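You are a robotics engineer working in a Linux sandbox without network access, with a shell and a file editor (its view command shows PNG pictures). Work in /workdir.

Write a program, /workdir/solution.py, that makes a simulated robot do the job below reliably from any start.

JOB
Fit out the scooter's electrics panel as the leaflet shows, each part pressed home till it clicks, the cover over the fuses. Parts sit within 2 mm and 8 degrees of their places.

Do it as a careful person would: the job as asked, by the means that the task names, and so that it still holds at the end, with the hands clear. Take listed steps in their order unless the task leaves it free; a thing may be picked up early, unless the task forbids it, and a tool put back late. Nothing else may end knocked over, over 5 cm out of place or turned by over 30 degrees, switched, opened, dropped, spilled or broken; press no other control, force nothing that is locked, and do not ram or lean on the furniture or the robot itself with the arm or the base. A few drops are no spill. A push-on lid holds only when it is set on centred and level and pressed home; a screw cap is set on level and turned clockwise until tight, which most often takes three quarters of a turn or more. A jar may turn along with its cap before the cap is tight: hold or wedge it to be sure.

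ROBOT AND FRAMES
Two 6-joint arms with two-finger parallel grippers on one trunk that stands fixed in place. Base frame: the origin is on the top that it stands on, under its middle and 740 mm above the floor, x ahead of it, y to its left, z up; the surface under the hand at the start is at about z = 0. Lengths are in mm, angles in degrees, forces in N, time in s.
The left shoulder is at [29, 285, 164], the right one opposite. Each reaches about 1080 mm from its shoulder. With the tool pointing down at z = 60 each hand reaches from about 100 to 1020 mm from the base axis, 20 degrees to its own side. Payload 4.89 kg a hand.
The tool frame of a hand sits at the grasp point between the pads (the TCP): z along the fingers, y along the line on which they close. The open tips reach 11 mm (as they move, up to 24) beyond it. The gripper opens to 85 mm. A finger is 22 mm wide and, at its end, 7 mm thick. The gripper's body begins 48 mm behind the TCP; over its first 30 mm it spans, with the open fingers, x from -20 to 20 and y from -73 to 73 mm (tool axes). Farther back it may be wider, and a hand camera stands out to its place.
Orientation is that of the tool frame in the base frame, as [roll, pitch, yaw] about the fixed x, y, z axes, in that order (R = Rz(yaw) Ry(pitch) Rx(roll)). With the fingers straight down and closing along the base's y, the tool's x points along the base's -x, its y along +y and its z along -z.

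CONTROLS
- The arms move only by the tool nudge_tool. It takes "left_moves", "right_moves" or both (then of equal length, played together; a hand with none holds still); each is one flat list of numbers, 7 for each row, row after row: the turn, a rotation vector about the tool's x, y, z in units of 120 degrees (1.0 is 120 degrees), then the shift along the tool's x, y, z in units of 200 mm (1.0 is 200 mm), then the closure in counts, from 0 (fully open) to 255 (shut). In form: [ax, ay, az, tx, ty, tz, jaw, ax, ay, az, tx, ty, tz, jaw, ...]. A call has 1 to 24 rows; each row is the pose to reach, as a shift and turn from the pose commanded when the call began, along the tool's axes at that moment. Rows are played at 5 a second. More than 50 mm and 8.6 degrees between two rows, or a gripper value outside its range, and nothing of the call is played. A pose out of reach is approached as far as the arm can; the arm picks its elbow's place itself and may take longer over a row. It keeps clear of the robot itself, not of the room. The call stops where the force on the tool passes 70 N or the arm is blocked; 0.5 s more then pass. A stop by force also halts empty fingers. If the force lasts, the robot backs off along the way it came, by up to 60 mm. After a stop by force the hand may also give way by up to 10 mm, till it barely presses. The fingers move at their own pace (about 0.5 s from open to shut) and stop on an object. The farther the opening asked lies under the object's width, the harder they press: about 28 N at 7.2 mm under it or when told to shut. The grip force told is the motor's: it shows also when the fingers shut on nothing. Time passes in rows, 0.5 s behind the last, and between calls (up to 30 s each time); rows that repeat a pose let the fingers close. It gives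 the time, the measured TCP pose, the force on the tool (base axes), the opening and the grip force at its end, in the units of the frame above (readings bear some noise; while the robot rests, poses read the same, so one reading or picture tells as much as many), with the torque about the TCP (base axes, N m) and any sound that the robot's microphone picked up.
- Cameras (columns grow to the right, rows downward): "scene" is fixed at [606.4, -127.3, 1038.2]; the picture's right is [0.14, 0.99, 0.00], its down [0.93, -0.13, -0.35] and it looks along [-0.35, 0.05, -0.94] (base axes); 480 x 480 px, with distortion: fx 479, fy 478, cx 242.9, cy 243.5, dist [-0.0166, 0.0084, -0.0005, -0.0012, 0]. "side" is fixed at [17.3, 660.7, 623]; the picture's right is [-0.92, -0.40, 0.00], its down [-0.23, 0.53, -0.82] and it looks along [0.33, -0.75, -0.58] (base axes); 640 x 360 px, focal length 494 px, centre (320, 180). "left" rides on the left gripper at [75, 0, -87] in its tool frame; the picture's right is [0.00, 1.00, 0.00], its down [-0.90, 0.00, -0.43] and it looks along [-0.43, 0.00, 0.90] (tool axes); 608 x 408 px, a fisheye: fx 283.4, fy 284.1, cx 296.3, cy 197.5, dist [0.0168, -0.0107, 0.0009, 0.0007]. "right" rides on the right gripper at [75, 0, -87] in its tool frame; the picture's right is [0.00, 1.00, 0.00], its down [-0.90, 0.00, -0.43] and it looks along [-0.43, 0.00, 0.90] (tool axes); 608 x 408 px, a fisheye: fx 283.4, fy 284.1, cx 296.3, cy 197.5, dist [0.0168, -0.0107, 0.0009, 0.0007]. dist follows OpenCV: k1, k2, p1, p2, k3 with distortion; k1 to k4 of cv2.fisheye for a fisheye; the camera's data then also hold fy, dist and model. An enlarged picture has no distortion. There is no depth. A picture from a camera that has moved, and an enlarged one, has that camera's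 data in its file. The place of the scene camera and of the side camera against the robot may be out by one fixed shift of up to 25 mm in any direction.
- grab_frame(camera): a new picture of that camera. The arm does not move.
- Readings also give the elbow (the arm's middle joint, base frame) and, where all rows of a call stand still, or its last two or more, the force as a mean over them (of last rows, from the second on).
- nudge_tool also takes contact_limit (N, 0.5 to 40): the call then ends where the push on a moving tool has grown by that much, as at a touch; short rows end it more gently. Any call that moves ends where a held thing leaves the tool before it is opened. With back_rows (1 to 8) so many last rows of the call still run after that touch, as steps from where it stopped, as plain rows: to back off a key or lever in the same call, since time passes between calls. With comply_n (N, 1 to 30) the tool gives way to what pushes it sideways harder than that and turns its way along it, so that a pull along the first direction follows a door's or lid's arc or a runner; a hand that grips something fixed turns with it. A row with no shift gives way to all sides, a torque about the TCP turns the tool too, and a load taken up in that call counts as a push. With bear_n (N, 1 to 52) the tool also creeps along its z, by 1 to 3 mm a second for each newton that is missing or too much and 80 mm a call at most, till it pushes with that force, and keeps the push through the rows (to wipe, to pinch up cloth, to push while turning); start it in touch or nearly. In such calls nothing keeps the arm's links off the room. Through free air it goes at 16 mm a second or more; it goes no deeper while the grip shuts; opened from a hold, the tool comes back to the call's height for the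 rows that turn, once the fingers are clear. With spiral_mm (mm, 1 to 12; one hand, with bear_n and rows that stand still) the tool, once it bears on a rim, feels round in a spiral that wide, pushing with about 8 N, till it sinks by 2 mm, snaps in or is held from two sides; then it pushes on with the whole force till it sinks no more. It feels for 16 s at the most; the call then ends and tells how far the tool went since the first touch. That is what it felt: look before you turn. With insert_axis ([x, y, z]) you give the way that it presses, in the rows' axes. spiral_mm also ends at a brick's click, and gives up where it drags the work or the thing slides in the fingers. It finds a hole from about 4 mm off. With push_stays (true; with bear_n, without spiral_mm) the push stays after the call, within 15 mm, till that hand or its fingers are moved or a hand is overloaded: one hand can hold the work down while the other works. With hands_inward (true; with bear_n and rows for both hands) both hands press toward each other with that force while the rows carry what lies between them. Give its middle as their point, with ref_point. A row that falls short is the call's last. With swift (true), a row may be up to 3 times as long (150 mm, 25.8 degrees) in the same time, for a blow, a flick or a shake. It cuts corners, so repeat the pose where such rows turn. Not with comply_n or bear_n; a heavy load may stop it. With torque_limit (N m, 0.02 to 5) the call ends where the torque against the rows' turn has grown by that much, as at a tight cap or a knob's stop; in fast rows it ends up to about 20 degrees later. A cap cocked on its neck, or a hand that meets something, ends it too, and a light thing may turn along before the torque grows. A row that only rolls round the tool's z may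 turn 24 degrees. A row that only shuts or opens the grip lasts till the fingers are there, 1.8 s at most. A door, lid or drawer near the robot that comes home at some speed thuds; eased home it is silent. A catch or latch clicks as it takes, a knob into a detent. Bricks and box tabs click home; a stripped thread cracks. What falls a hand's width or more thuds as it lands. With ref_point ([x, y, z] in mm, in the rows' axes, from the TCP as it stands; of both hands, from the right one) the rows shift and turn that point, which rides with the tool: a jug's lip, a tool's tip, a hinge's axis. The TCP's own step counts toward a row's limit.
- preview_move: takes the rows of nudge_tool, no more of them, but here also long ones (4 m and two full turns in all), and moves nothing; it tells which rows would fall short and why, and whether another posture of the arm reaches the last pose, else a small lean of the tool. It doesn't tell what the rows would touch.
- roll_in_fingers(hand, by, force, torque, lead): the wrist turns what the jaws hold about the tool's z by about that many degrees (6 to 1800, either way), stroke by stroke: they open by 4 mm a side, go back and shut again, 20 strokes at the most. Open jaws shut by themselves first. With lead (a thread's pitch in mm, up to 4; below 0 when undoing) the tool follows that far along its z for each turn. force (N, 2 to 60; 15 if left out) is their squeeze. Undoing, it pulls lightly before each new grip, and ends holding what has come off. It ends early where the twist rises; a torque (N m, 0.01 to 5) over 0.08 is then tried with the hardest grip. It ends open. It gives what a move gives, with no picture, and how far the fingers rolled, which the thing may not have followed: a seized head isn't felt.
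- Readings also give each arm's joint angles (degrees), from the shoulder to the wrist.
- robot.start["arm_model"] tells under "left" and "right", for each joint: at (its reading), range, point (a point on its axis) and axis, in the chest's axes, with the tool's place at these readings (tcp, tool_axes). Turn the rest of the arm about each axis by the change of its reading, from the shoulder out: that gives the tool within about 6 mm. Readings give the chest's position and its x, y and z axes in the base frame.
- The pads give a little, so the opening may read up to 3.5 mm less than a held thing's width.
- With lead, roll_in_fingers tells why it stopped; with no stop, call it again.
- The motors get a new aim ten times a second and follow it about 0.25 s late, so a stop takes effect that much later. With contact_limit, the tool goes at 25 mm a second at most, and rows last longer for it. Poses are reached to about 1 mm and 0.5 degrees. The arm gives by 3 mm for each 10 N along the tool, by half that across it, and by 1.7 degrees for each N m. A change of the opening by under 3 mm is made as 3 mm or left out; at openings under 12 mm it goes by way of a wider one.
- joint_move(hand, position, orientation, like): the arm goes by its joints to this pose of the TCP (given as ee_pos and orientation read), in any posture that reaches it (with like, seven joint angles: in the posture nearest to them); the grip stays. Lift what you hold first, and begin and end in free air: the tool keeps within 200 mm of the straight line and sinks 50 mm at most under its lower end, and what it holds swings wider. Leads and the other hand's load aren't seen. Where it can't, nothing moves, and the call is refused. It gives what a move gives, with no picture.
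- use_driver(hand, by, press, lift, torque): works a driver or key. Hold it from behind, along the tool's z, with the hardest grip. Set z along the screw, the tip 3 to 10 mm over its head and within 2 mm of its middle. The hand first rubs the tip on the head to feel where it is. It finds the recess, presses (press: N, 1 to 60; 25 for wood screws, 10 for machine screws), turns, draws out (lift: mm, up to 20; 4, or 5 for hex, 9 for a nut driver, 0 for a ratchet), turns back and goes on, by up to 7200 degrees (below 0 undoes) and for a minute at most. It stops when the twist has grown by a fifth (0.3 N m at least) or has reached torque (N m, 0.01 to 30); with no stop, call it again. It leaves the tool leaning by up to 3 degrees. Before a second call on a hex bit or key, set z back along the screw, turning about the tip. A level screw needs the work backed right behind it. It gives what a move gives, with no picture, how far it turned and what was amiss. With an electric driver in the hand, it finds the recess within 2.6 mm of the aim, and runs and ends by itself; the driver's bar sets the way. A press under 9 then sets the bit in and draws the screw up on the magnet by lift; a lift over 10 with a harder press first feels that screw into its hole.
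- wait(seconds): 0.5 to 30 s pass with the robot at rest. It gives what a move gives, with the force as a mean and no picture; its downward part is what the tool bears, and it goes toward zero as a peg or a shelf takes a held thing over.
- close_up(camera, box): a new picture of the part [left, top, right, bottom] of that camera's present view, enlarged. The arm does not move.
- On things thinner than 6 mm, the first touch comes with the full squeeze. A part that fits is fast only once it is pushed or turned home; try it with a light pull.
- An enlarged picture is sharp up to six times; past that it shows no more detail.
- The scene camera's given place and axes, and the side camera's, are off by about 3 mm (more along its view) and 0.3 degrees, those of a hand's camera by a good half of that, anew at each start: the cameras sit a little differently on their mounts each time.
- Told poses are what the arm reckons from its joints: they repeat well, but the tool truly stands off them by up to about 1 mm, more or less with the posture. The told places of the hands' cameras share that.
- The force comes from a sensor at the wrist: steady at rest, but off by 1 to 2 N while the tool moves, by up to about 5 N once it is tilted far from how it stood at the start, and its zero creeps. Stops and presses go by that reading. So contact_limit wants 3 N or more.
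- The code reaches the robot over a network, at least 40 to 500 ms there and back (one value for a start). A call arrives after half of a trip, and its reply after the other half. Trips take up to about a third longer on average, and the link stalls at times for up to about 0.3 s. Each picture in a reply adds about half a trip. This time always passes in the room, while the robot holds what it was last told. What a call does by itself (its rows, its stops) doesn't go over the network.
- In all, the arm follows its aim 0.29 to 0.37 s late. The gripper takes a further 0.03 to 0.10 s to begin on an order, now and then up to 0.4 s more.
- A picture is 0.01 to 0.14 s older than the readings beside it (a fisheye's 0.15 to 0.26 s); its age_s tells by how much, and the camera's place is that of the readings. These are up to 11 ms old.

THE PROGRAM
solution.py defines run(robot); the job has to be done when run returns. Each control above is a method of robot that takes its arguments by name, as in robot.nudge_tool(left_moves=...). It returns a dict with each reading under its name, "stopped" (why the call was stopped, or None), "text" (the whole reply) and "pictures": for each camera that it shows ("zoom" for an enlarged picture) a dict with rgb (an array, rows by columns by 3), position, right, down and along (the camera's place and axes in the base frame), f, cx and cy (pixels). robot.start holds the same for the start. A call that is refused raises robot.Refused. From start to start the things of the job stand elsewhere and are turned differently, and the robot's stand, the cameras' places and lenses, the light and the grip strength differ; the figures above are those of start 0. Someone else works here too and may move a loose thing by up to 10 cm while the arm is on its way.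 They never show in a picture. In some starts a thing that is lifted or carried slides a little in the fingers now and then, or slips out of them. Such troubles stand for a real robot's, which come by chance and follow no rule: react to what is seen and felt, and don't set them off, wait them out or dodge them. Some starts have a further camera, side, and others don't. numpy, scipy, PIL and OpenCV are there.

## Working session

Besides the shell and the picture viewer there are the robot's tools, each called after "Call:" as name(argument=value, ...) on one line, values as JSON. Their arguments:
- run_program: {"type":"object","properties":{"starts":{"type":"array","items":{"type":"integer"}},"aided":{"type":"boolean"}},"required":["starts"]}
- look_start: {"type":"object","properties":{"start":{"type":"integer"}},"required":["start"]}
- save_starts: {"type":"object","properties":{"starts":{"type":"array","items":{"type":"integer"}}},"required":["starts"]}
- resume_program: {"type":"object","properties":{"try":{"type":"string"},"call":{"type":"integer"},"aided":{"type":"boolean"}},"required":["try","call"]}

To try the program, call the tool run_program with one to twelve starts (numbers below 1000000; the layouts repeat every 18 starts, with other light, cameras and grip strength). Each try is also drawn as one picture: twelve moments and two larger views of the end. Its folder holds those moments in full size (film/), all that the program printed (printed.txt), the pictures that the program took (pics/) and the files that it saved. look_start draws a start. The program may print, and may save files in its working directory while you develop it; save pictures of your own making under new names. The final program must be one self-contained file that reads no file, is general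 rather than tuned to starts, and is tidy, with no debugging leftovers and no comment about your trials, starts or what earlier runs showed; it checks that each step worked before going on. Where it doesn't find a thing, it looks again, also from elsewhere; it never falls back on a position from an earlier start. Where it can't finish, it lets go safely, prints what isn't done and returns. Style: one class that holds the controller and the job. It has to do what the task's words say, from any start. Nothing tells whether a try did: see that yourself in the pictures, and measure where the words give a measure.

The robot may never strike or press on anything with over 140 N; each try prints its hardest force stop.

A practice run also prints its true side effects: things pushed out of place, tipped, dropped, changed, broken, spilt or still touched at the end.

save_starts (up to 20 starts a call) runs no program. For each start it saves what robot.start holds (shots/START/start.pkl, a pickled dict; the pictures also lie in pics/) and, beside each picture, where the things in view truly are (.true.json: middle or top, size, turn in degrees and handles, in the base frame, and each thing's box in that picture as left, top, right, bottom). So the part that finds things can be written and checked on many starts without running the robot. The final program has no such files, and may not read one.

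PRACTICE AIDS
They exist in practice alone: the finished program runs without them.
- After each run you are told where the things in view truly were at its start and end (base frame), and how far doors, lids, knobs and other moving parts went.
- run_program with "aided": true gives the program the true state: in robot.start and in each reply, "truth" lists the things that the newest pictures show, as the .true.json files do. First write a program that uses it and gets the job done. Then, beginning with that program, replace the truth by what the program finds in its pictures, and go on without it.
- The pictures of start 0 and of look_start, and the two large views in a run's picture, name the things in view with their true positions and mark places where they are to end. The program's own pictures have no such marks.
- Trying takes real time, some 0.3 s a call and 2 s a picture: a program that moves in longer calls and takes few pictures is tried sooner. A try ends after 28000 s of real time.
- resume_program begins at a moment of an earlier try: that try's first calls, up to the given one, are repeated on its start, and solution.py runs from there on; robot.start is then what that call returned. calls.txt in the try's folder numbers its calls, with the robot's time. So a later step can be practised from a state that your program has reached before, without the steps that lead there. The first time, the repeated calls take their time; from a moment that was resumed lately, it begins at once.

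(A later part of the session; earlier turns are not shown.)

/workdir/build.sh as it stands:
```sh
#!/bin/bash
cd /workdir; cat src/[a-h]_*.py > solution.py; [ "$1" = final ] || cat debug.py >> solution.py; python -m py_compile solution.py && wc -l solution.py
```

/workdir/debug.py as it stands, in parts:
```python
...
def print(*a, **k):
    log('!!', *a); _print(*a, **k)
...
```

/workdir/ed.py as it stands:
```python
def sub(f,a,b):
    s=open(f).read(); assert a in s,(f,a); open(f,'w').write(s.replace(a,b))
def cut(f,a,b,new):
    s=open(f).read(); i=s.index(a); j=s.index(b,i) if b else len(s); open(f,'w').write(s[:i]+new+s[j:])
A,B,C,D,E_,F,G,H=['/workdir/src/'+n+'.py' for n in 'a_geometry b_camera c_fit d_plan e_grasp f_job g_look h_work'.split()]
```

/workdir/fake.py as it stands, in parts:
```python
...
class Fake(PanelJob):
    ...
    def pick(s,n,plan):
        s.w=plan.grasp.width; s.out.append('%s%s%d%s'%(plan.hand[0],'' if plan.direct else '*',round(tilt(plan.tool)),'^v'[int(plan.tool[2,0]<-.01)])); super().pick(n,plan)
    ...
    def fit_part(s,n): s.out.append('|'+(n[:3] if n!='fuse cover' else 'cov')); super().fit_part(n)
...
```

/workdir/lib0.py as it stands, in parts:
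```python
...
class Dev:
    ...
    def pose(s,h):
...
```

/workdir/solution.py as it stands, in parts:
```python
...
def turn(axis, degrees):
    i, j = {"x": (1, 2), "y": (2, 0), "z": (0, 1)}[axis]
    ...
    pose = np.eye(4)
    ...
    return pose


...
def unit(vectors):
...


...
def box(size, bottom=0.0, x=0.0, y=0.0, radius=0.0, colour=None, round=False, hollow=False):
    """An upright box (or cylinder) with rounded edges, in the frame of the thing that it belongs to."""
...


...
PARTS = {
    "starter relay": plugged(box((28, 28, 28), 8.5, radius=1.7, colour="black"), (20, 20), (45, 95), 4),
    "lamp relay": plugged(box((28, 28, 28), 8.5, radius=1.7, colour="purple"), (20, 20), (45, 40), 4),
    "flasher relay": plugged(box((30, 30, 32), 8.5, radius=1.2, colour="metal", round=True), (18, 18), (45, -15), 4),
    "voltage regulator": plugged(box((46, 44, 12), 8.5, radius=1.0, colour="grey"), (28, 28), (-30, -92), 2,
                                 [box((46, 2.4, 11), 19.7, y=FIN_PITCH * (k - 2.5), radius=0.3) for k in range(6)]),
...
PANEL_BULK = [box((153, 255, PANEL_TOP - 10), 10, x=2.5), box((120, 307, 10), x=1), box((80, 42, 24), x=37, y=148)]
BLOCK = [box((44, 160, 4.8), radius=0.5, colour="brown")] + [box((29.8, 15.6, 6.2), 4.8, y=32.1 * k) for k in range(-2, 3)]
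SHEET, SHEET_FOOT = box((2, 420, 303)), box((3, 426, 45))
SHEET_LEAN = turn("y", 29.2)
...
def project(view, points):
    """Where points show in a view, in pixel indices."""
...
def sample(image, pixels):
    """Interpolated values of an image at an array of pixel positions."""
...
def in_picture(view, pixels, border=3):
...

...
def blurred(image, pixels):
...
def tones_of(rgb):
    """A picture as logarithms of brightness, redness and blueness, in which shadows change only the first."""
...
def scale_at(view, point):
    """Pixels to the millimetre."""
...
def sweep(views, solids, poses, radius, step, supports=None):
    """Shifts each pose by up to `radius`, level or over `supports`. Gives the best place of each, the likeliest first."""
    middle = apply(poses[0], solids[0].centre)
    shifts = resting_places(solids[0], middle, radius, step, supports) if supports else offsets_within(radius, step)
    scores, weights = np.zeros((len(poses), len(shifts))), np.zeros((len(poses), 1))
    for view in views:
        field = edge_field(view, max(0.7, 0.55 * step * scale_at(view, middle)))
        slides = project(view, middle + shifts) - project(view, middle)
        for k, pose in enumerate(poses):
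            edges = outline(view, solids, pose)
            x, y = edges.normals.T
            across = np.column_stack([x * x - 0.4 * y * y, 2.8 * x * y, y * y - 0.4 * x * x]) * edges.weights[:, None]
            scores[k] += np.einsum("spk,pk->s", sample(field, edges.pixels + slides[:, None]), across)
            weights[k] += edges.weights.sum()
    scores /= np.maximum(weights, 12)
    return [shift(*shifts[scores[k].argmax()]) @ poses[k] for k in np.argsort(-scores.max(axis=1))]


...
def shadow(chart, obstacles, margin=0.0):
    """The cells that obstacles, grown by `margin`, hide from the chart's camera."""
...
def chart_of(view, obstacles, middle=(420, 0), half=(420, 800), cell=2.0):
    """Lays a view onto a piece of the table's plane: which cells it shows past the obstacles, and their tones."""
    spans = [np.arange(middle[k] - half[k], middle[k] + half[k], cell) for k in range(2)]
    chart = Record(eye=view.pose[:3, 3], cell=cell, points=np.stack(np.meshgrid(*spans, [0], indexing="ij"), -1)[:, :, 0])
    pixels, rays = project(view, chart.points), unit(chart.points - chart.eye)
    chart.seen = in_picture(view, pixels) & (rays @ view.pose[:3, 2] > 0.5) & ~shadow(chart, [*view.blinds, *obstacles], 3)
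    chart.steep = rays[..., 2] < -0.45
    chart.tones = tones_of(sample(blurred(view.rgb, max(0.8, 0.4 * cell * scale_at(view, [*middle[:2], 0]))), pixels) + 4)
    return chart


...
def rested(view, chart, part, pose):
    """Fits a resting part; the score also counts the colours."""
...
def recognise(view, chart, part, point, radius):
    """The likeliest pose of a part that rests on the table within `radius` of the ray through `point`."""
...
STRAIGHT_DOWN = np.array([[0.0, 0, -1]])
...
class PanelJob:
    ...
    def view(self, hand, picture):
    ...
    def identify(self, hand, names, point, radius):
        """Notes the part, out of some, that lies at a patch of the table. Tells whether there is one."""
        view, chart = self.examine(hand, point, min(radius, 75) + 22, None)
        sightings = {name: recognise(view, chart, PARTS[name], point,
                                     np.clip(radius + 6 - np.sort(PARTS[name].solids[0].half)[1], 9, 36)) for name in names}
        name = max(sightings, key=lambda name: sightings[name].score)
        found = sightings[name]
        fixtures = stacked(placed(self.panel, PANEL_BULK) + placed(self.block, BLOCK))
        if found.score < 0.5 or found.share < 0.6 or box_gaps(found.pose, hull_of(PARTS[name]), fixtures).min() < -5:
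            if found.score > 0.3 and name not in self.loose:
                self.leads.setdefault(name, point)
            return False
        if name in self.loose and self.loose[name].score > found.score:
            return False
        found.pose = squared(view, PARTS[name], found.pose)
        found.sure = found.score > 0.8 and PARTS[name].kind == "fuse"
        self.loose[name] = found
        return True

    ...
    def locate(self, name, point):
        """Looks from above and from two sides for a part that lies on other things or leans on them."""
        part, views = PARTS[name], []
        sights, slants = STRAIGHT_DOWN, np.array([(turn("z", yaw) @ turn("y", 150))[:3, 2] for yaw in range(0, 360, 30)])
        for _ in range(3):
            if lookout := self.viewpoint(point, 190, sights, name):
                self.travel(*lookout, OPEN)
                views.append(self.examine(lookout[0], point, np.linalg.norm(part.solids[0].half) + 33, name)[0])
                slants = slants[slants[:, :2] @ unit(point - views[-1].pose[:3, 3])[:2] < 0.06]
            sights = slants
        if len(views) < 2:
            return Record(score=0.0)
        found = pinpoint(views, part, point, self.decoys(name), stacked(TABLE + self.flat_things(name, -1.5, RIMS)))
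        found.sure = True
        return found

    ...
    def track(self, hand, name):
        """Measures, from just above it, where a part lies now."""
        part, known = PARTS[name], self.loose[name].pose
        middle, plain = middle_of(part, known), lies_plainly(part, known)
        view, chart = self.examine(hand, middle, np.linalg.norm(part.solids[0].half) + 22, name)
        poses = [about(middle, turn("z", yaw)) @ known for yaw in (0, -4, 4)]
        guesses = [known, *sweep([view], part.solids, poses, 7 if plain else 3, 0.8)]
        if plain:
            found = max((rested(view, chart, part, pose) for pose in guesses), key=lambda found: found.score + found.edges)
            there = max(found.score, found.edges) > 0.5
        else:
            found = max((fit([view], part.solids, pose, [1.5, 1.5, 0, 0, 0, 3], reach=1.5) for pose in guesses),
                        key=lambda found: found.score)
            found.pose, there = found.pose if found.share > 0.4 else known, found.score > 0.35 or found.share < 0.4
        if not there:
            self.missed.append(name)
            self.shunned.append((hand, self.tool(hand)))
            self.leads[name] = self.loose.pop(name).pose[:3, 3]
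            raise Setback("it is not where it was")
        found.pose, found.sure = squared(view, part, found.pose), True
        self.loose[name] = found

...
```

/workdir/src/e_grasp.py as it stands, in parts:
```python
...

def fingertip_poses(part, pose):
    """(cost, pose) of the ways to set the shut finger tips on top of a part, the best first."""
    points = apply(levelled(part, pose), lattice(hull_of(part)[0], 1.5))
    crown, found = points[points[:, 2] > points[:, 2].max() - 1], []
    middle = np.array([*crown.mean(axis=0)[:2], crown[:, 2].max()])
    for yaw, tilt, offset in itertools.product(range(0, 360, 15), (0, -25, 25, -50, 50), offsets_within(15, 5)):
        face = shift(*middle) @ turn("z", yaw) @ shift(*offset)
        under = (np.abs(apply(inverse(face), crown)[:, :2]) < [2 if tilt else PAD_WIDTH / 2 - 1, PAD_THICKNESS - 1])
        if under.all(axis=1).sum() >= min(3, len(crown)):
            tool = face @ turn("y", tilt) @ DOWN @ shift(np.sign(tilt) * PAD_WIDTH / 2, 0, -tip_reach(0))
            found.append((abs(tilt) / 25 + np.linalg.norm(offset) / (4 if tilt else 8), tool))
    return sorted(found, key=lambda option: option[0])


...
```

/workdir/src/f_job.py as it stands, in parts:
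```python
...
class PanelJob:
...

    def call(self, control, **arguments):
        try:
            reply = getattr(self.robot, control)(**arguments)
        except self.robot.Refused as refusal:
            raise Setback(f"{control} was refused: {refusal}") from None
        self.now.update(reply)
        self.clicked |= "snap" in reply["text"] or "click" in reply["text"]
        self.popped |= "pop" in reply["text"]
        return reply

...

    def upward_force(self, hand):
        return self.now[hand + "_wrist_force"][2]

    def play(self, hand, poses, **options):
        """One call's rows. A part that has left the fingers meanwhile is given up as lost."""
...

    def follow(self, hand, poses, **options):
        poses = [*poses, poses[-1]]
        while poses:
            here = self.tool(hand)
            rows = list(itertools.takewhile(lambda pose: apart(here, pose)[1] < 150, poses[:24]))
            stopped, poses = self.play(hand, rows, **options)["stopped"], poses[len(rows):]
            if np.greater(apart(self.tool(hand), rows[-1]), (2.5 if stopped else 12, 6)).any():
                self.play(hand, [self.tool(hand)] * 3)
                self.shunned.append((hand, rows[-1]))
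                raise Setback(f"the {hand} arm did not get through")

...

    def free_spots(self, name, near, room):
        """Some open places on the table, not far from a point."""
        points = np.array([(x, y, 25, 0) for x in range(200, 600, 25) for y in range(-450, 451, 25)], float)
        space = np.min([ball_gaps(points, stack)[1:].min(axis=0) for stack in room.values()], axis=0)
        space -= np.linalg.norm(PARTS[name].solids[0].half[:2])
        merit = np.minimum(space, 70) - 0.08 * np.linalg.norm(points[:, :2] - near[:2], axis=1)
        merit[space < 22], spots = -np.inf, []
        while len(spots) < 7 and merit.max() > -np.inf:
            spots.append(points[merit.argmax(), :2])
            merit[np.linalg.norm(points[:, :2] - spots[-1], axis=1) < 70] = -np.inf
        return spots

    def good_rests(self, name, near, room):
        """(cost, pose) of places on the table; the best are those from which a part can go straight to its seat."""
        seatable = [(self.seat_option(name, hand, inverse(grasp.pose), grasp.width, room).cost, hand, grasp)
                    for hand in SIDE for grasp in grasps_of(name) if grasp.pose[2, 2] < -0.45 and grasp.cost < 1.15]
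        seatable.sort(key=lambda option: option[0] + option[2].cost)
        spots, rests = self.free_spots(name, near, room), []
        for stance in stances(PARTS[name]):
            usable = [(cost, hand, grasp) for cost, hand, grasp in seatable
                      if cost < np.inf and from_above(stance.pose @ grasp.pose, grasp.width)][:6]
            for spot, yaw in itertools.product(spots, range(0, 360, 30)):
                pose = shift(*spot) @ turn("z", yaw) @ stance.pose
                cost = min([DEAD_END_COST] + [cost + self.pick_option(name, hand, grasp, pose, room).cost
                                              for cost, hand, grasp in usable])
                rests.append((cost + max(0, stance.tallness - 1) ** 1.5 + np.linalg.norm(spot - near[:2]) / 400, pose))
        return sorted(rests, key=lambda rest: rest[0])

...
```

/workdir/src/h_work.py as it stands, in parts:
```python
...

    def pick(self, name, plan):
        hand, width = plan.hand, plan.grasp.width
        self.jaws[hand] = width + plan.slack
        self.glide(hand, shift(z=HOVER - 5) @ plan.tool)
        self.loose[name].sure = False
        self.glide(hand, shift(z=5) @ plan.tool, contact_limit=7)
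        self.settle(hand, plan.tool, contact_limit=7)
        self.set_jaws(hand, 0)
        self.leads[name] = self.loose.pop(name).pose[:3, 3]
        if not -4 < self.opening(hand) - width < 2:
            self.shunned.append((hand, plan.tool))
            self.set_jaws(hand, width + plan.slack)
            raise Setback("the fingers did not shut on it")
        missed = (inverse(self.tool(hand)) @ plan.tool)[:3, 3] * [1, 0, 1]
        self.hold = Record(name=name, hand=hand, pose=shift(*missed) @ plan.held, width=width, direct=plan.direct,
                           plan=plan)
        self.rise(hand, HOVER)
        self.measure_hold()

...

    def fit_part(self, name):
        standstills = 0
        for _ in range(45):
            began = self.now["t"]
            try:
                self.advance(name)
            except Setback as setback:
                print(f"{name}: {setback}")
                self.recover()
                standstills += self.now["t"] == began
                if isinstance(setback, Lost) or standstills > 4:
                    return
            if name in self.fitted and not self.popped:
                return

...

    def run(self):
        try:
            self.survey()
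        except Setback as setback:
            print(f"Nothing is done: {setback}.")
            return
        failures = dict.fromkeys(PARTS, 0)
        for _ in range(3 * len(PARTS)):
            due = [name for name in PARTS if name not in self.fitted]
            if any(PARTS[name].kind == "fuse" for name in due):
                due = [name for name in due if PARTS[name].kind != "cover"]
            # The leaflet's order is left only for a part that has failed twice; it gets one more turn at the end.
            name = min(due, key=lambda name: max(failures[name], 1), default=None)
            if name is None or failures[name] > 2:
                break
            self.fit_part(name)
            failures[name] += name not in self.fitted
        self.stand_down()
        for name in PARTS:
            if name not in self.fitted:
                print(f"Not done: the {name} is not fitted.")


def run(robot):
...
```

```bash
cd /workdir && cat > e36.py <<'E'
from ed import *
sub(A, '''BLOCK = [box((44, 160, 4.8), radius=0.5, colour="brown")] + [box((29.8, 15.6, 6.2), 4.8, y=32.1 * k) for k in range(-2, 3)]
''', '''BLOCK = [box((44, 160, 4.8), radius=0.5, colour="brown"),
         *(box((29.8, 15.6, 6.2), 4.8, y=32.1 * k) for k in range(-2, 3))]
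''')
sub(C, '''"""Shifts each pose by up to `radius`, level or over `supports`. Gives the best place of each, the likeliest first."""''',
 '''"""Gives the best place of each pose within `radius`, level or over `supports`; the likeliest comes first."""''')
cut(D, '''    chart = Record(eye=view.pose[:3, 3], cell=cell, points=np.stack''', '''    return chart
''', '''    points = np.stack(np.meshgrid(*spans, [0], indexing="ij"), -1)[:, :, 0]
    chart = Record(eye=view.pose[:3, 3], cell=cell, points=points)
    pixels, rays = project(view, points), unit(points - chart.eye)
    covered = shadow(chart, [*view.blinds, *obstacles], 3)
    chart.seen = in_picture(view, pixels) & (rays @ view.pose[:3, 2] > 0.5) & ~covered
    chart.steep = rays[..., 2] < -0.45
    smooth = blurred(view.rgb, max(0.8, 0.4 * cell * scale_at(view, [*middle[:2], 0])))
    chart.tones = tones_of(sample(smooth, pixels) + 4)
''')
sub(G, '''        sightings = {name: recognise(view, chart, PARTS[name], point,
                                     np.clip(radius + 6 - np.sort(PARTS[name].solids[0].half)[1], 9, 36)) for name in names}
''', '''        ranges = {name: np.clip(radius + 6 - np.median(PARTS[name].solids[0].half), 9, 36) for name in names}
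        sightings = {name: recognise(view, chart, PARTS[name], point, ranges[name]) for name in names}
''')
sub(G, '''        part, views = PARTS[name], []
        sights, slants = STRAIGHT_DOWN, np.array([(turn("z", yaw) @ turn("y", 150))[:3, 2] for yaw in range(0, 360, 30)])
''', '''        part, views, sights = PARTS[name], [], STRAIGHT_DOWN
        slants = np.array([(turn("z", yaw) @ turn("y", 150))[:3, 2] for yaw in range(0, 360, 30)])
''')
sub(G, '''            found = max((rested(view, chart, part, pose) for pose in guesses), key=lambda found: found.score + found.edges)
''', '''            found = max((rested(view, chart, part, pose) for pose in guesses),
                        key=lambda found: found.score + found.edges)
''')
E
python e36.py && ./build.sh final && awk 'length>120{print FILENAME":"FNR": "$0}' src/*.py; cat > unused.py <<'E'
import ast,collections,re
src=open('solution.py').read(); t=ast.parse(src)
loads=collections.Counter(n.id for n in ast.walk(t) if isinstance(n,ast.Name) and isinstance(n.ctx,ast.Load))
attrs=collections.Counter(n.attr for n in ast.walk(t) if isinstance(n,ast.Attribute) and isinstance(n.ctx,ast.Load))
for n in t.body:
    if isinstance(n,ast.FunctionDef) and not loads[n.name]: print('unused fn',n.name)
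    if isinstance(n,ast.Assign):
        for x in ast.walk(n.targets[0]):
            if isinstance(x,ast.Name) and not loads[x.id]: print('unused const',x.id)
    if isinstance(n,ast.ClassDef):
        for m in n.body:
            if isinstance(m,ast.FunctionDef) and not attrs[m.name]: print('unused method',m.name)
for f in ast.walk(t):
    if isinstance(f,ast.FunctionDef):
        l={n.id for n in ast.walk(f) if isinstance(n,ast.Name) and isinstance(n.ctx,ast.Load)}
        for a in f.args.args:
            if a.arg not in l: print('unused arg',f.name,a.arg)
        for n in ast.walk(f):
            if isinstance(n,ast.Name) and isinstance(n.ctx,ast.Store) and n.id not in l and n.id!='_': print('unused var',f.name,n.id)
for n in ast.walk(t):
    if isinstance(n,ast.Attribute) and isinstance(n.ctx,ast.Store) and not attrs[n.attr]: print('unused attr',n.attr)
    if isinstance(n,ast.Call) and getattr(n.func,'id','')=='Record':
        for k in n.keywords:
            if k.arg and not attrs[k.arg]: print('unused field',k.arg)
print([f.name for f in ast.walk(t) if isinstance(f,ast.FunctionDef) and not ast.get_docstring(f) and f.end_lineno-f.lineno>6])
E
python unused.py
```

```text
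1986 solution.py
unused method __init__
unused method upward_force
unused fn run
unused arg free_spots self
['__init__', 'call', 'follow', 'pick', 'fit_part', 'run']
```

```bash
cd /workdir && cat > e37.py <<'E'
from ed import *
sub(F, '''    def upward_force(self, hand):
        return self.now[hand + "_wrist_force"][2]

''', '')
s=open(F).read(); i=s.index("    def free_spots("); j=s.index("    def good_rests(")
body=s[i:j]; open(F,'w').write((s[:i]+s[j:]).replace("self.free_spots(name, near, room)","free_spots(PARTS[name], near, room)"))
body=''.join(l[4:] if l.startswith('    ') else l for l in body.splitlines(True)).replace("self, name, near","part, near").replace("PARTS[name]","part").replace("Some open places on the table,","Some open places for a part on the table,")
sub(E_, "def fingertip_poses(", body+"\ndef fingertip_poses(")
sub(F, '''    def call(self, control, **arguments):
''', '''    def call(self, control, **arguments):
        """Uses one of the robot's controls, and notes the readings and the sounds."""
''')
sub(F, '''    def follow(self, hand, poses, **options):
''', '''    def follow(self, hand, poses, **options):
        """Takes the tool through poses that lie a row apart, and checks that it arrives."""
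''')
sub(H, '''    def pick(self, name, plan):
''', '''    def pick(self, name, plan):
        """Grips the part under the open fingers, checks its width between them, and lifts it."""
''')
sub(H, '''    def fit_part(self, name):
''', '''    def fit_part(self, name):
        """Works on a part till it is fitted, is lost, or no step leads any further."""
''')
sub(H, '''            except Setback as setback:
                print(f"{name}: {setback}")
''', '''            except (Setback, ValueError, cv2.error) as setback:  # The latter two: a picture with nothing to measure.
                print(f"{name}: {setback}")
''')
sub(H, '''    def run(self):
''', '''    def run(self):
        """Surveys the table, fits the parts in the leaflet's order, and tells what is left undone."""
''')
E
python e37.py && ./build.sh && awk 'length>120{print FILENAME":"FNR": "$0}' src/*.py; grep -n "def free_spots" -B3 -A15 src/e_grasp.py; export OMP_NUM_THREADS=1; (timeout 400 python fake.py 3 | tail -3) & (timeout 400 python fake.py 14 | tail -3); wait
```

```text
2114 solution.py
131-    return (gaps.min(axis=0) < margin).reshape(lines.shape[:3]).mean(axis=0)
132-
133-
134:def free_spots(part, near, room):
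135-    """Some open places for a part on the table, not far from a point."""
136-    points = np.array([(x, y, 25, 0) for x in range(200, 600, 25) for y in range(-450, 451, 25)], float)
137-    space = np.min([ball_gaps(points, stack)[1:].min(axis=0) for stack in room.values()], axis=0)
138-    space -= np.linalg.norm(part.solids[0].half[:2])
139-    merit = np.minimum(space, 70) - 0.08 * np.linalg.norm(points[:, :2] - near[:2], axis=1)
140-    merit[space < 22], spots = -np.inf, []
141-    while len(spots) < 7 and merit.max() > -np.inf:
142-        spots.append(points[merit.argmax(), :2])
143-        merit[np.linalg.norm(points[:, :2] - spots[-1], axis=1) < 70] = -np.inf
144-    return spots
145-
146-
147-def fingertip_poses(part, pose):
148-    """(cost, pose) of the ways to set the shut finger tips on top of a part, the best first."""
149-    points = apply(levelled(part, pose), lattice(hull_of(part)[0], 1.5))
14 46s sim513 |sta r30v>60^|lam l*0^ l45^>45v|fla l60^>30v|vol r0^>0^|ign r30v>30v|dio l*30^ l60^>30v|gre r60^>30v|yel l60^>30v|blu r*0^ r60^>30v|red r*0^ r60^>30v|ora r45v>45^|cov l0^>0^
3 92s sim692 |sta l*15v l45^>45v|lam l*15^ l45v>45^|fla l*45^ l45^>45v|vol r0^>0^|ign r0^>0^|dio l*30v l30^>60v|gre l*0^ r60^>30v|yel r60^>30v|blu DRAG^ r*30v r60^>30v|red l*0^ r60^>30v|ora l*15v r60^>30v|cov l0^>0^
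```

Call:
run_program(starts=[412,413,414,415,416,417,423,425,427,428,429,431])

```text
start 412: the program ran to its end; ended at 1933 s after 907 calls; force stops 0; side effects: none; picture: runs/024_start412/film.png
truly, at the start (base frame, mm): starter relay middle [196.0, 216.0, 14.0], turned 163.0 degrees; lamp relay middle [297.0, 393.0, 14.0], turned -124.0 degrees; flasher relay middle [399.0, 453.0, 15.0], turned -174.0 degrees; ignition unit middle [132.0, 8.0, 15.0], turned -165.0 degrees; voltage regulator middle [488.0, 22.0, 16.0], turned -73.0 degrees; diode pack middle [254.0, 206.0, 8.0], turned 2.0 degrees; orange fuse middle [506.0, -61.0, 3.0], turned -34.0 degrees; red fuse middle [369.0, -137.0, 3.0], turned -161.0 degrees; blue fuse middle [469.0, -290.0, 3.0], turned 72.0 degrees; yellow fuse middle [127.0, -121.0, 3.0], turned -129.0 degrees; green fuse middle [357.0, -210.0, 3.0], turned 15.0 degrees; fuse cover middle [621.0, 441.0, 12.0], turned 2.0 degrees; leaflet middle [647.0, 134.0, 133.0], turned -88.0 degrees; fuse block middle [290.0, -140.0, 6.0], turned -90.0 degrees
truly, at the end (base frame, mm): starter relay middle [405.0, 224.0, 43.0], turned 91.0 degrees; lamp relay middle [405.0, 170.0, 42.0], turned 180.0 degrees; flasher relay middle [405.0, 115.0, 44.0], turned 179.0 degrees; ignition unit middle [405.0, 45.0, 39.0], turned -90.0 degrees; voltage regulator middle [330.0, 38.0, 40.0], turned 90.0 degrees; diode pack middle [325.0, 95.0, 39.0], turned 90.0 degrees; orange fuse middle [326.0, 225.0, 34.0], turned 90.0 degrees; red fuse middle [325.0, 201.0, 33.0], turned -90.0 degrees; blue fuse middle [200.0, -26.0, 10.0], turned 120.0 degrees; yellow fuse middle [325.0, 153.0, 34.0], turned 90.0 degrees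; green fuse middle [325.0, 129.0, 34.0], turned 89.0 degrees; fuse cover middle [621.0, 441.0, 12.0], turned 2.0 degrees
green fuse: it has left the fingers
green fuse: it has left the fingers
blue fuse: it has left the fingers
blue fuse: it has left the fingers
blue fuse: there is no clear way
blue fuse: there is no clear way
blue fuse: there is no clear way
blue fuse: there is no clear way
blue fuse: there is no clear way
blue fuse: there is no clear way
blue fuse: there is no clear way
blue fuse: there is no clear way
blue fuse: there is no clear way
blue fuse: there is no clear way
blue fuse: there is no clear way
red fuse: there is no clear way
red fuse: there is no clear way
orange fuse: it has left the fingers
blue fuse: the fingers did not shut on it
blue fuse: it has left the fingers
Not done: the blue fuse is not fitted.
Not done: the fuse cover is not fitted.

start 413: the program ran to its end; ended at 781 s after 462 calls; force stops 0; side effects: none; picture: runs/024_start413/film.png
truly, at the start (base frame, mm): starter relay middle [237.0, -34.0, 14.0], turned 174.0 degrees; lamp relay middle [366.0, 209.0, 14.0], turned -173.0 degrees; flasher relay middle [376.0, 266.0, 15.0], turned 17.0 degrees; ignition unit middle [402.0, -317.0, 15.0], turned -159.0 degrees; voltage regulator middle [105.0, -286.0, 16.0], turned 166.0 degrees; diode pack middle [452.0, 196.0, 8.0], turned -55.0 degrees; orange fuse middle [358.0, -408.0, 3.0], turned -116.0 degrees; red fuse middle [380.0, -258.0, 3.0], turned 129.0 degrees; blue fuse middle [423.0, -402.0, 3.0], turned -147.0 degrees; yellow fuse middle [198.0, -187.0, 3.0], turned -172.0 degrees; green fuse middle [189.0, -357.0, 3.0], turned -61.0 degrees; fuse cover middle [119.0, 197.0, 12.0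], turned 88.0 degrees; leaflet middle [593.0, -85.0, 133.0], turned -97.0 degrees; fuse block middle [290.0, -340.0, 6.0], turned -90.0 degrees
truly, at the end (base frame, mm): starter relay middle [405.0, 25.0, 43.0], turned -90.0 degrees; lamp relay middle [405.0, -30.0, 43.0], turned -90.0 degrees; flasher relay middle [405.0, -85.0, 45.0], turned -90.0 degrees; ignition unit middle [405.0, -155.0, 39.0], turned -90.0 degrees; voltage regulator middle [330.0, -162.0, 40.0], turned 90.0 degrees; diode pack middle [325.0, -105.0, 39.0], turned -89.0 degrees; orange fuse middle [325.0, 25.0, 34.0], turned 90.0 degrees; red fuse middle [325.0, 1.0, 34.0], turned 90.0 degrees; blue fuse middle [325.0, -23.0, 34.0], turned 90.0 degrees; yellow fuse middle [325.0, -47.0, 35.0], turned 90.0 degrees; green fuse middle [325.0, -71.0, 35.0], turned 90.0 degrees; fuse cover middle [325.0, -23.0, 36.0], turned 90.0 degrees
voltage regulator: the fingers did not shut on it

start 414: the program ran to its end; ended at 1316 s after 648 calls; force stops 0; side effects: none; picture: runs/024_start414/film.png
truly, at the start (base frame, mm): starter relay middle [548.0, 264.0, 14.0], turned -173.0 degrees; lamp relay middle [157.0, -13.0, 14.0], turned 180.0 degrees; flasher relay middle [249.0, 48.0, 15.0], turned 55.0 degrees; ignition unit middle [231.0, -31.0, 15.0], turned 177.0 degrees; voltage regulator middle [396.0, -449.0, 16.0], turned -93.0 degrees; diode pack middle [398.0, 154.0, 8.0], turned -88.0 degrees; orange fuse middle [496.0, -111.0, 3.0], turned 55.0 degrees; red fuse middle [365.0, -275.0, 3.0], turned 134.0 degrees; blue fuse middle [277.0, -494.0, 3.0], turned 93.0 degrees; yellow fuse middle [200.0, -376.0, 3.0], turned 4.0 degrees; green fuse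 middle [206.0, -272.0, 3.0], turned -154.0 degrees; fuse cover middle [440.0, 220.0, 12.0], turned 167.0 degrees; leaflet middle [636.0, -119.0, 133.0], turned -89.0 degrees; fuse block middle [290.0, -340.0, 6.0], turned -90.0 degrees
truly, at the end (base frame, mm): starter relay middle [405.0, 25.0, 42.0], turned 90.0 degrees; lamp relay middle [405.0, -30.0, 43.0], turned -90.0 degrees; flasher relay middle [405.0, -85.0, 44.0], turned -89.0 degrees; ignition unit middle [405.0, -155.0, 39.0], turned 90.0 degrees; voltage regulator middle [330.0, -162.0, 40.0], turned -90.0 degrees; diode pack middle [325.0, -105.0, 38.0], turned 90.0 degrees; orange fuse middle [325.0, 25.0, 34.0], turned 90.0 degrees; red fuse middle [325.0, 1.0, 35.0], turned 90.0 degrees; blue fuse middle [325.0, -23.0, 35.0], turned -90.0 degrees; yellow fuse middle [325.0, -47.0, 35.0], turned 90.0 degrees; green fuse middle [325.0, -71.0, 34.0], turned 90.0 degrees; fuse cover middle [325.0, -23.0, 36.0], turned -90.0 degrees
diode pack: it has left the fingers
yellow fuse: it has left the fingers
blue fuse: it has left the fingers
blue fuse: it has left the fingers
blue fuse: it has left the fingers

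start 415: the program ran to its end; ended at 765 s after 447 calls; force stops 0; side effects: none; picture: runs/024_start415/film.png
truly, at the start (base frame, mm): starter relay middle [392.0, 184.0, 14.0], turned -174.0 degrees; lamp relay middle [518.0, -30.0, 14.0], turned 115.0 degrees; flasher relay middle [305.0, 218.0, 15.0], turned 18.0 degrees; ignition unit middle [571.0, -422.0, 15.0], turned -109.0 degrees; voltage regulator middle [486.0, -131.0, 16.0], turned 58.0 degrees; diode pack middle [332.0, 138.0, 8.0], turned 61.0 degrees; orange fuse middle [388.0, -275.0, 3.0], turned -146.0 degrees; red fuse middle [474.0, -257.0, 3.0], turned -55.0 degrees; blue fuse middle [194.0, -301.0, 3.0], turned -13.0 degrees; yellow fuse middle [458.0, -302.0, 3.0], turned 54.0 degrees; green fuse middle [409.0, -487.0, 3.0], turned 161.0 degrees; fuse cover middle [500.0, 203.0, 12.0], turned -120.0 degrees; leaflet middle [668.0, 7.0, 133.0], turned -92.0 degrees; fuse block middle [290.0, -340.0, 6.0], turned -90.0 degrees
truly, at the end (base frame, mm): starter relay middle [405.0, 25.0, 42.0], turned -180.0 degrees; lamp relay middle [404.0, -30.0, 43.0], turned 180.0 degrees; flasher relay middle [405.0, -85.0, 44.0], turned -180.0 degrees; ignition unit middle [405.0, -155.0, 39.0], turned 90.0 degrees; voltage regulator middle [330.0, -162.0, 40.0], turned 90.0 degrees; diode pack middle [325.0, -105.0, 38.0], turned 90.0 degrees; orange fuse middle [325.0, 25.0, 34.0], turned 91.0 degrees; red fuse middle [325.0, 1.0, 34.0], turned 90.0 degrees; blue fuse middle [325.0, -23.0, 34.0], turned 90.0 degrees; yellow fuse middle [325.0, -47.0, 35.0], turned 90.0 degrees; green fuse middle [325.0, -71.0, 34.0], turned 90.0 degrees; fuse cover middle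 [325.0, -23.0, 36.0], turned 90.0 degrees
orange fuse: it has left the fingers

start 416: the program ran to its end; ended at 1138 s after 614 calls; force stops 0; side effects: none; picture: runs/024_start416/film.png
truly, at the start (base frame, mm): starter relay middle [504.0, 233.0, 14.0], turned -5.0 degrees; lamp relay middle [438.0, 449.0, 14.0], turned 92.0 degrees; flasher relay middle [222.0, 332.0, 15.0], turned -135.0 degrees; ignition unit middle [500.0, 79.0, 15.0], turned 159.0 degrees; voltage regulator middle [416.0, -105.0, 16.0], turned -87.0 degrees; diode pack middle [443.0, 345.0, 8.0], turned 102.0 degrees; orange fuse middle [474.0, -230.0, 3.0], turned -42.0 degrees; red fuse middle [418.0, -215.0, 3.0], turned 92.0 degrees; blue fuse middle [134.0, -99.0, 3.0], turned 116.0 degrees; yellow fuse middle [204.0, -13.0, 3.0], turned -4.0 degrees; green fuse middle [518.0, 14.0, 3.0], turned -112.0 degrees; fuse cover middle [543.0, 377.0, 12.0], turned 178.0 degrees; leaflet middle [663.0, 110.0, 133.0], turned -94.0 degrees; fuse block middle [290.0, -140.0, 6.0], turned -90.0 degrees
truly, at the end (base frame, mm): starter relay middle [405.0, 225.0, 42.0], turned 90.0 degrees; lamp relay middle [405.0, 170.0, 43.0], turned 180.0 degrees; flasher relay middle [405.0, 116.0, 44.0], turned 89.0 degrees; ignition unit middle [405.0, 45.0, 39.0], turned -90.0 degrees; voltage regulator middle [330.0, 38.0, 40.0], turned -90.0 degrees; diode pack middle [325.0, 95.0, 39.0], turned 90.0 degrees; orange fuse middle [325.0, 225.0, 34.0], turned 90.0 degrees; red fuse middle [325.0, 201.0, 35.0], turned 90.0 degrees; blue fuse middle [325.0, 177.0, 34.0], turned -90.0 degrees; yellow fuse middle [326.0, 153.0, 34.0], turned 91.0 degrees; green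 fuse middle [325.0, 129.0, 34.0], turned 89.0 degrees; fuse cover middle [325.0, 177.0, 36.0], turned 90.0 degrees
yellow fuse: it has left the fingers
blue fuse: it has left the fingers

start 417: the program ran to its end; ended at 1245 s after 648 calls; force stops 0; side effects: none; picture: runs/024_start417/film.png
truly, at the start (base frame, mm): starter relay middle [287.0, 334.0, 14.0], turned -5.0 degrees; lamp relay middle [117.0, 182.0, 14.0], turned -54.0 degrees; flasher relay middle [193.0, 305.0, 15.0], turned 11.0 degrees; ignition unit middle [387.0, -95.0, 15.0], turned -56.0 degrees; voltage regulator middle [439.0, -203.0, 16.0], turned 139.0 degrees; diode pack middle [134.0, 318.0, 8.0], turned -156.0 degrees; orange fuse middle [154.0, 9.0, 3.0], turned -79.0 degrees; red fuse middle [184.0, 121.0, 3.0], turned 128.0 degrees; blue fuse middle [92.0, -13.0, 3.0], turned 39.0 degrees; yellow fuse middle [344.0, -230.0, 3.0], turned -68.0 degrees; green fuse middle [445.0, 40.0, 3.0], turned 145.0 degrees; fuse cover middle [497.0, 360.0, 12.0], turned -159.0 degrees; leaflet middle [619.0, 66.0, 133.0], turned -89.0 degrees; fuse block middle [240.0, -140.0, 6.0], turned -90.0 degrees
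truly, at the end (base frame, mm): starter relay middle [355.0, 225.0, 42.0], turned 91.0 degrees; lamp relay middle [355.0, 170.0, 43.0], turned -90.0 degrees; flasher relay middle [355.0, 115.0, 44.0], turned -90.0 degrees; ignition unit middle [355.0, 45.0, 39.0], turned 90.0 degrees; voltage regulator middle [280.0, 38.0, 40.0], turned 90.0 degrees; diode pack middle [274.0, 95.0, 38.0], turned 90.0 degrees; orange fuse middle [275.0, 225.0, 34.0], turned 89.0 degrees; red fuse middle [275.0, 201.0, 34.0], turned 89.0 degrees; blue fuse middle [275.0, 177.0, 34.0], turned 90.0 degrees; yellow fuse middle [275.0, 153.0, 34.0], turned 90.0 degrees; green fuse middle [275.0, 129.0, 34.0], turned 90.0 degrees; fuse cover middle [275.0, 177.0, 36.0], turned 90.0 degrees
flasher relay: it has left the fingers
flasher relay: it has left the fingers
yellow fuse: it has left the fingers
red fuse: it has left the fingers

start 423: the program ran to its end; ended at 1049 s after 554 calls; force stops 0; side effects: none; picture: runs/024_start423/film.png
truly, at the start (base frame, mm): starter relay middle [211.0, 59.0, 14.0], turned -96.0 degrees; lamp relay middle [259.0, 301.0, 14.0], turned 8.0 degrees; flasher relay middle [153.0, 354.0, 15.0], turned -89.0 degrees; ignition unit middle [309.0, -174.0, 15.0], turned 173.0 degrees; voltage regulator middle [186.0, 144.0, 16.0], turned 91.0 degrees; diode pack middle [134.0, 80.0, 8.0], turned 165.0 degrees; orange fuse middle [421.0, -308.0, 3.0], turned -26.0 degrees; red fuse middle [84.0, -196.0, 3.0], turned -166.0 degrees; blue fuse middle [252.0, -350.0, 3.0], turned -109.0 degrees; yellow fuse middle [176.0, -140.0, 3.0], turned -84.0 degrees; green fuse middle [291.0, -316.0, 3.0], turned 86.0 degrees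; fuse cover middle [386.0, 358.0, 12.0], turned -18.0 degrees; leaflet middle [549.0, 65.0, 133.0], turned -85.0 degrees; fuse block middle [240.0, -190.0, 6.0], turned -90.0 degrees
truly, at the end (base frame, mm): starter relay middle [355.0, 175.0, 43.0], turned 91.0 degrees; lamp relay middle [355.0, 120.0, 42.0], turned -90.0 degrees; flasher relay middle [355.0, 65.0, 44.0], turned -91.0 degrees; ignition unit middle [355.0, -5.0, 39.0], turned 90.0 degrees; voltage regulator middle [280.0, -12.0, 40.0], turned 90.0 degrees; diode pack middle [275.0, 45.0, 38.0], turned -90.0 degrees; red fuse middle [275.0, 151.0, 34.0], turned 90.0 degrees; yellow fuse middle [275.0, 103.0, 34.0], turned 91.0 degrees; fuse cover middle [275.0, 127.0, 36.0], turned 90.0 degrees
ignition unit: it has left the fingers
diode pack: it is not where it was
orange fuse: it has left the fingers

start 425: the program ran to its end; ended at 826 s after 476 calls; force stops 0; side effects: none; picture: runs/024_start425/film.png
truly, at the start (base frame, mm): starter relay middle [308.0, 317.0, 14.0], turned 128.0 degrees; lamp relay middle [293.0, 424.0, 14.0], turned 3.0 degrees; flasher relay middle [160.0, 206.0, 15.0], turned -112.0 degrees; ignition unit middle [99.0, 37.0, 15.0], turned 51.0 degrees; voltage regulator middle [276.0, -399.0, 16.0], turned 13.0 degrees; diode pack middle [409.0, 114.0, 8.0], turned -157.0 degrees; orange fuse middle [268.0, -342.0, 3.0], turned 36.0 degrees; red fuse middle [163.0, 111.0, 3.0], turned 176.0 degrees; blue fuse middle [449.0, -187.0, 3.0], turned 127.0 degrees; yellow fuse middle [310.0, -132.0, 3.0], turned 34.0 degrees; green fuse middle [176.0, -118.0, 3.0], turned -8.0 degrees; fuse cover middle [446.0, 358.0, 12.0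], turned 81.0 degrees; leaflet middle [604.0, 205.0, 133.0], turned -90.0 degrees
truly, at the end (base frame, mm): starter relay middle [355.0, 175.0, 42.0], turned 91.0 degrees; lamp relay middle [355.0, 120.0, 42.0], turned 0.0 degrees; flasher relay middle [355.0, 65.0, 44.0], turned -90.0 degrees; ignition unit middle [355.0, -5.0, 39.0], turned -90.0 degrees; voltage regulator middle [280.0, -12.0, 40.0], turned -90.0 degrees; diode pack middle [275.0, 45.0, 39.0], turned -90.0 degrees; orange fuse middle [275.0, 175.0, 35.0], turned 90.0 degrees; red fuse middle [275.0, 151.0, 34.0], turned 89.0 degrees; blue fuse middle [275.0, 127.0, 34.0], turned 90.0 degrees; yellow fuse middle [275.0, 103.0, 34.0], turned 90.0 degrees; green fuse middle [275.0, 80.0, 35.0], turned 89.0 degrees; fuse cover middle [275.0, 127.0, 36.0], turned 90.0 degrees

start 427: the program ran to its end; ended at 1017 s after 562 calls; force stops 0; side effects: none; picture: runs/024_start427/film.png
truly, at the start (base frame, mm): starter relay middle [356.0, 271.0, 14.0], turned -139.0 degrees; lamp relay middle [218.0, 94.0, 14.0], turned 89.0 degrees; flasher relay middle [420.0, 67.0, 15.0], turned 127.0 degrees; ignition unit middle [497.0, -244.0, 15.0], turned 165.0 degrees; voltage regulator middle [346.0, -150.0, 16.0], turned 49.0 degrees; diode pack middle [275.0, 337.0, 8.0], turned 77.0 degrees; orange fuse middle [136.0, -23.0, 3.0], turned 1.0 degrees; red fuse middle [194.0, -55.0, 3.0], turned -178.0 degrees; blue fuse middle [164.0, -141.0, 3.0], turned -83.0 degrees; yellow fuse middle [180.0, -235.0, 3.0], turned 132.0 degrees; green fuse middle [431.0, -345.0, 3.0], turned -100.0 degrees; fuse cover middle [60.0, 119.0, 12.0], turned -14.0 degrees; leaflet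 middle [588.0, 55.0, 133.0], turned -91.0 degrees; fuse block middle [240.0, -240.0, 6.0], turned -90.0 degrees
truly, at the end (base frame, mm): starter relay middle [355.0, 125.0, 42.0], turned 90.0 degrees; lamp relay middle [355.0, 70.0, 42.0], turned 180.0 degrees; flasher relay middle [355.0, 15.0, 44.0], turned 179.0 degrees; ignition unit middle [355.0, -55.0, 39.0], turned -90.0 degrees; voltage regulator middle [280.0, -62.0, 40.0], turned -90.0 degrees; diode pack middle [275.0, -5.0, 38.0], turned 90.0 degrees; orange fuse middle [275.0, 125.0, 34.0], turned 90.0 degrees; red fuse middle [275.0, 101.0, 34.0], turned 90.0 degrees; blue fuse middle [275.0, 77.0, 34.0], turned 89.0 degrees; yellow fuse middle [275.0, 53.0, 34.0], turned 90.0 degrees; green fuse middle [275.0, 29.0, 34.0], turned 90.0 degrees; fuse cover middle [275.0, 77.0, 36.0], turned -90.0 degrees
diode pack: it has left the fingers
diode pack: it has shifted in the fingers
yellow fuse: it has left the fingers
orange fuse: it has left the fingers

start 428: the program ran to its end; ended at 754 s after 442 calls; force stops 0; side effects: none; picture: runs/024_start428/film.png
truly, at the start (base frame, mm): starter relay middle [221.0, 32.0, 14.0], turned 132.0 degrees; lamp relay middle [458.0, 78.0, 14.0], turned 145.0 degrees; flasher relay middle [252.0, 95.0, 15.0], turned -107.0 degrees; ignition unit middle [183.0, -359.0, 15.0], turned 125.0 degrees; voltage regulator middle [383.0, -335.0, 16.0], turned -89.0 degrees; diode pack middle [166.0, 317.0, 8.0], turned 124.0 degrees; orange fuse middle [481.0, -194.0, 3.0], turned 9.0 degrees; red fuse middle [449.0, -334.0, 3.0], turned -130.0 degrees; blue fuse middle [498.0, -33.0, 3.0], turned -171.0 degrees; yellow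 fuse middle [493.0, -144.0, 3.0], turned 41.0 degrees; green fuse middle [380.0, -233.0, 3.0], turned 92.0 degrees; fuse cover middle [350.0, 309.0, 12.0], turned 99.0 degrees; leaflet middle [659.0, 47.0, 133.0], turned -85.0 degrees; fuse block middle [290.0, -240.0, 6.0], turned -90.0 degrees
truly, at the end (base frame, mm): starter relay middle [405.0, 126.0, 42.0], turned 90.0 degrees; lamp relay middle [405.0, 70.0, 42.0], turned 0.0 degrees; flasher relay middle [405.0, 15.0, 44.0], turned 179.0 degrees; ignition unit middle [405.0, -55.0, 39.0], turned -90.0 degrees; voltage regulator middle [330.0, -62.0, 40.0], turned 90.0 degrees; diode pack middle [325.0, -5.0, 38.0], turned 90.0 degrees; orange fuse middle [325.0, 125.0, 34.0], turned 89.0 degrees; blue fuse middle [325.0, 77.0, 35.0], turned 89.0 degrees; yellow fuse middle [325.0, 53.0, 34.0], turned 90.0 degrees; green fuse middle [325.0, 29.0, 34.0], turned 90.0 degrees; fuse cover middle [325.0, 77.0, 36.0], turned 90.0 degrees
diode pack: it is not where it was

start 429: the program ran to its end; ended at 821 s after 475 calls; force stops 0; side effects: none; picture: runs/024_start429/film.png
truly, at the start (base frame, mm): starter relay middle [114.0, 268.0, 14.0], turned 32.0 degrees; lamp relay middle [215.0, 280.0, 14.0], turned 177.0 degrees; flasher relay middle [262.0, 45.0, 15.0], turned -30.0 degrees; ignition unit middle [426.0, -382.0, 15.0], turned 118.0 degrees; voltage regulator middle [349.0, -473.0, 16.0], turned -148.0 degrees; diode pack middle [511.0, 54.0, 8.0], turned -10.0 degrees; orange fuse middle [137.0, -237.0, 3.0], turned -2.0 degrees; red fuse middle [492.0, -179.0, 3.0], turned 147.0 degrees; blue fuse middle [247.0, -203.0, 3.0], turned -129.0 degrees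; yellow fuse middle [448.0, -150.0, 3.0], turned 173.0 degrees; green fuse middle [479.0, -230.0, 3.0], turned -146.0 degrees; fuse cover middle [349.0, 171.0, 12.0], turned 145.0 degrees; leaflet middle [654.0, 38.0, 133.0], turned -88.0 degrees; fuse block middle [290.0, -340.0, 6.0], turned -90.0 degrees
truly, at the end (base frame, mm): starter relay middle [405.0, 25.0, 43.0], turned 0.0 degrees; lamp relay middle [406.0, -30.0, 43.0], turned 0.0 degrees; flasher relay middle [405.0, -85.0, 45.0], turned -88.0 degrees; ignition unit middle [405.0, -155.0, 39.0], turned 90.0 degrees; voltage regulator middle [330.0, -162.0, 40.0], turned 90.0 degrees; diode pack middle [324.0, -105.0, 38.0], turned 90.0 degrees; orange fuse middle [325.0, 25.0, 34.0], turned 89.0 degrees; red fuse middle [325.0, 1.0, 34.0], turned -90.0 degrees; blue fuse middle [325.0, -23.0, 35.0], turned 91.0 degrees; yellow fuse middle [325.0, -47.0, 34.0], turned 90.0 degrees; green fuse middle [325.0, -71.0, 34.0], turned 90.0 degrees; fuse cover middle [325.0, -23.0, 36.0], turned -90.0 degrees
red fuse: it has left the fingers

start 431: the program ran to its end; ended at 994 s after 516 calls; force stops 0; side effects: none; picture: runs/024_start431/film.png
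truly, at the start (base frame, mm): starter relay middle [237.0, -34.0, 14.0], turned 174.0 degrees; lamp relay middle [366.0, 209.0, 14.0], turned -173.0 degrees; flasher relay middle [376.0, 266.0, 15.0], turned 17.0 degrees; ignition unit middle [402.0, -317.0, 15.0], turned -159.0 degrees; voltage regulator middle [105.0, -286.0, 16.0], turned 166.0 degrees; diode pack middle [452.0, 196.0, 8.0], turned -55.0 degrees; orange fuse middle [358.0, -408.0, 3.0], turned -116.0 degrees; red fuse middle [380.0, -258.0, 3.0], turned 129.0 degrees; blue fuse middle [423.0, -402.0, 3.0], turned -147.0 degrees; yellow fuse middle [198.0, -187.0, 3.0], turned -172.0 degrees; green fuse middle [189.0, -357.0, 3.0], turned -61.0 degrees; fuse cover middle [119.0, 197.0, 12.0], turned 88.0 degrees; leaflet middle [593.0, -85.0, 133.0], turned -97.0 degrees; fuse block middle [290.0, -340.0, 6.0], turned -90.0 degrees
truly, at the end (base frame, mm): starter relay middle [405.0, 25.0, 42.0], turned 90.0 degrees; lamp relay middle [405.0, -29.0, 42.0], turned -90.0 degrees; flasher relay middle [405.0, -85.0, 44.0], turned -90.0 degrees; ignition unit middle [405.0, -155.0, 39.0], turned -90.0 degrees; voltage regulator middle [330.0, -162.0, 40.0], turned 90.0 degrees; diode pack middle [325.0, -105.0, 39.0], turned -90.0 degrees; orange fuse middle [325.0, 25.0, 34.0], turned 91.0 degrees; red fuse middle [325.0, 1.0, 34.0], turned 91.0 degrees; blue fuse middle [325.0, -23.0, 34.0], turned 89.0 degrees; yellow fuse middle [325.0, -47.0, 35.0], turned 91.0 degrees; green fuse middle [325.0, -71.0, 35.0], turned 90.0 degrees; fuse cover middle [325.0, -23.0, 36.0], turned 90.0 degrees
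voltage regulator: it is not where it was
red fuse: it has left the fingers
red fuse: the left arm did not get through
red fuse: it has left the fingers
```

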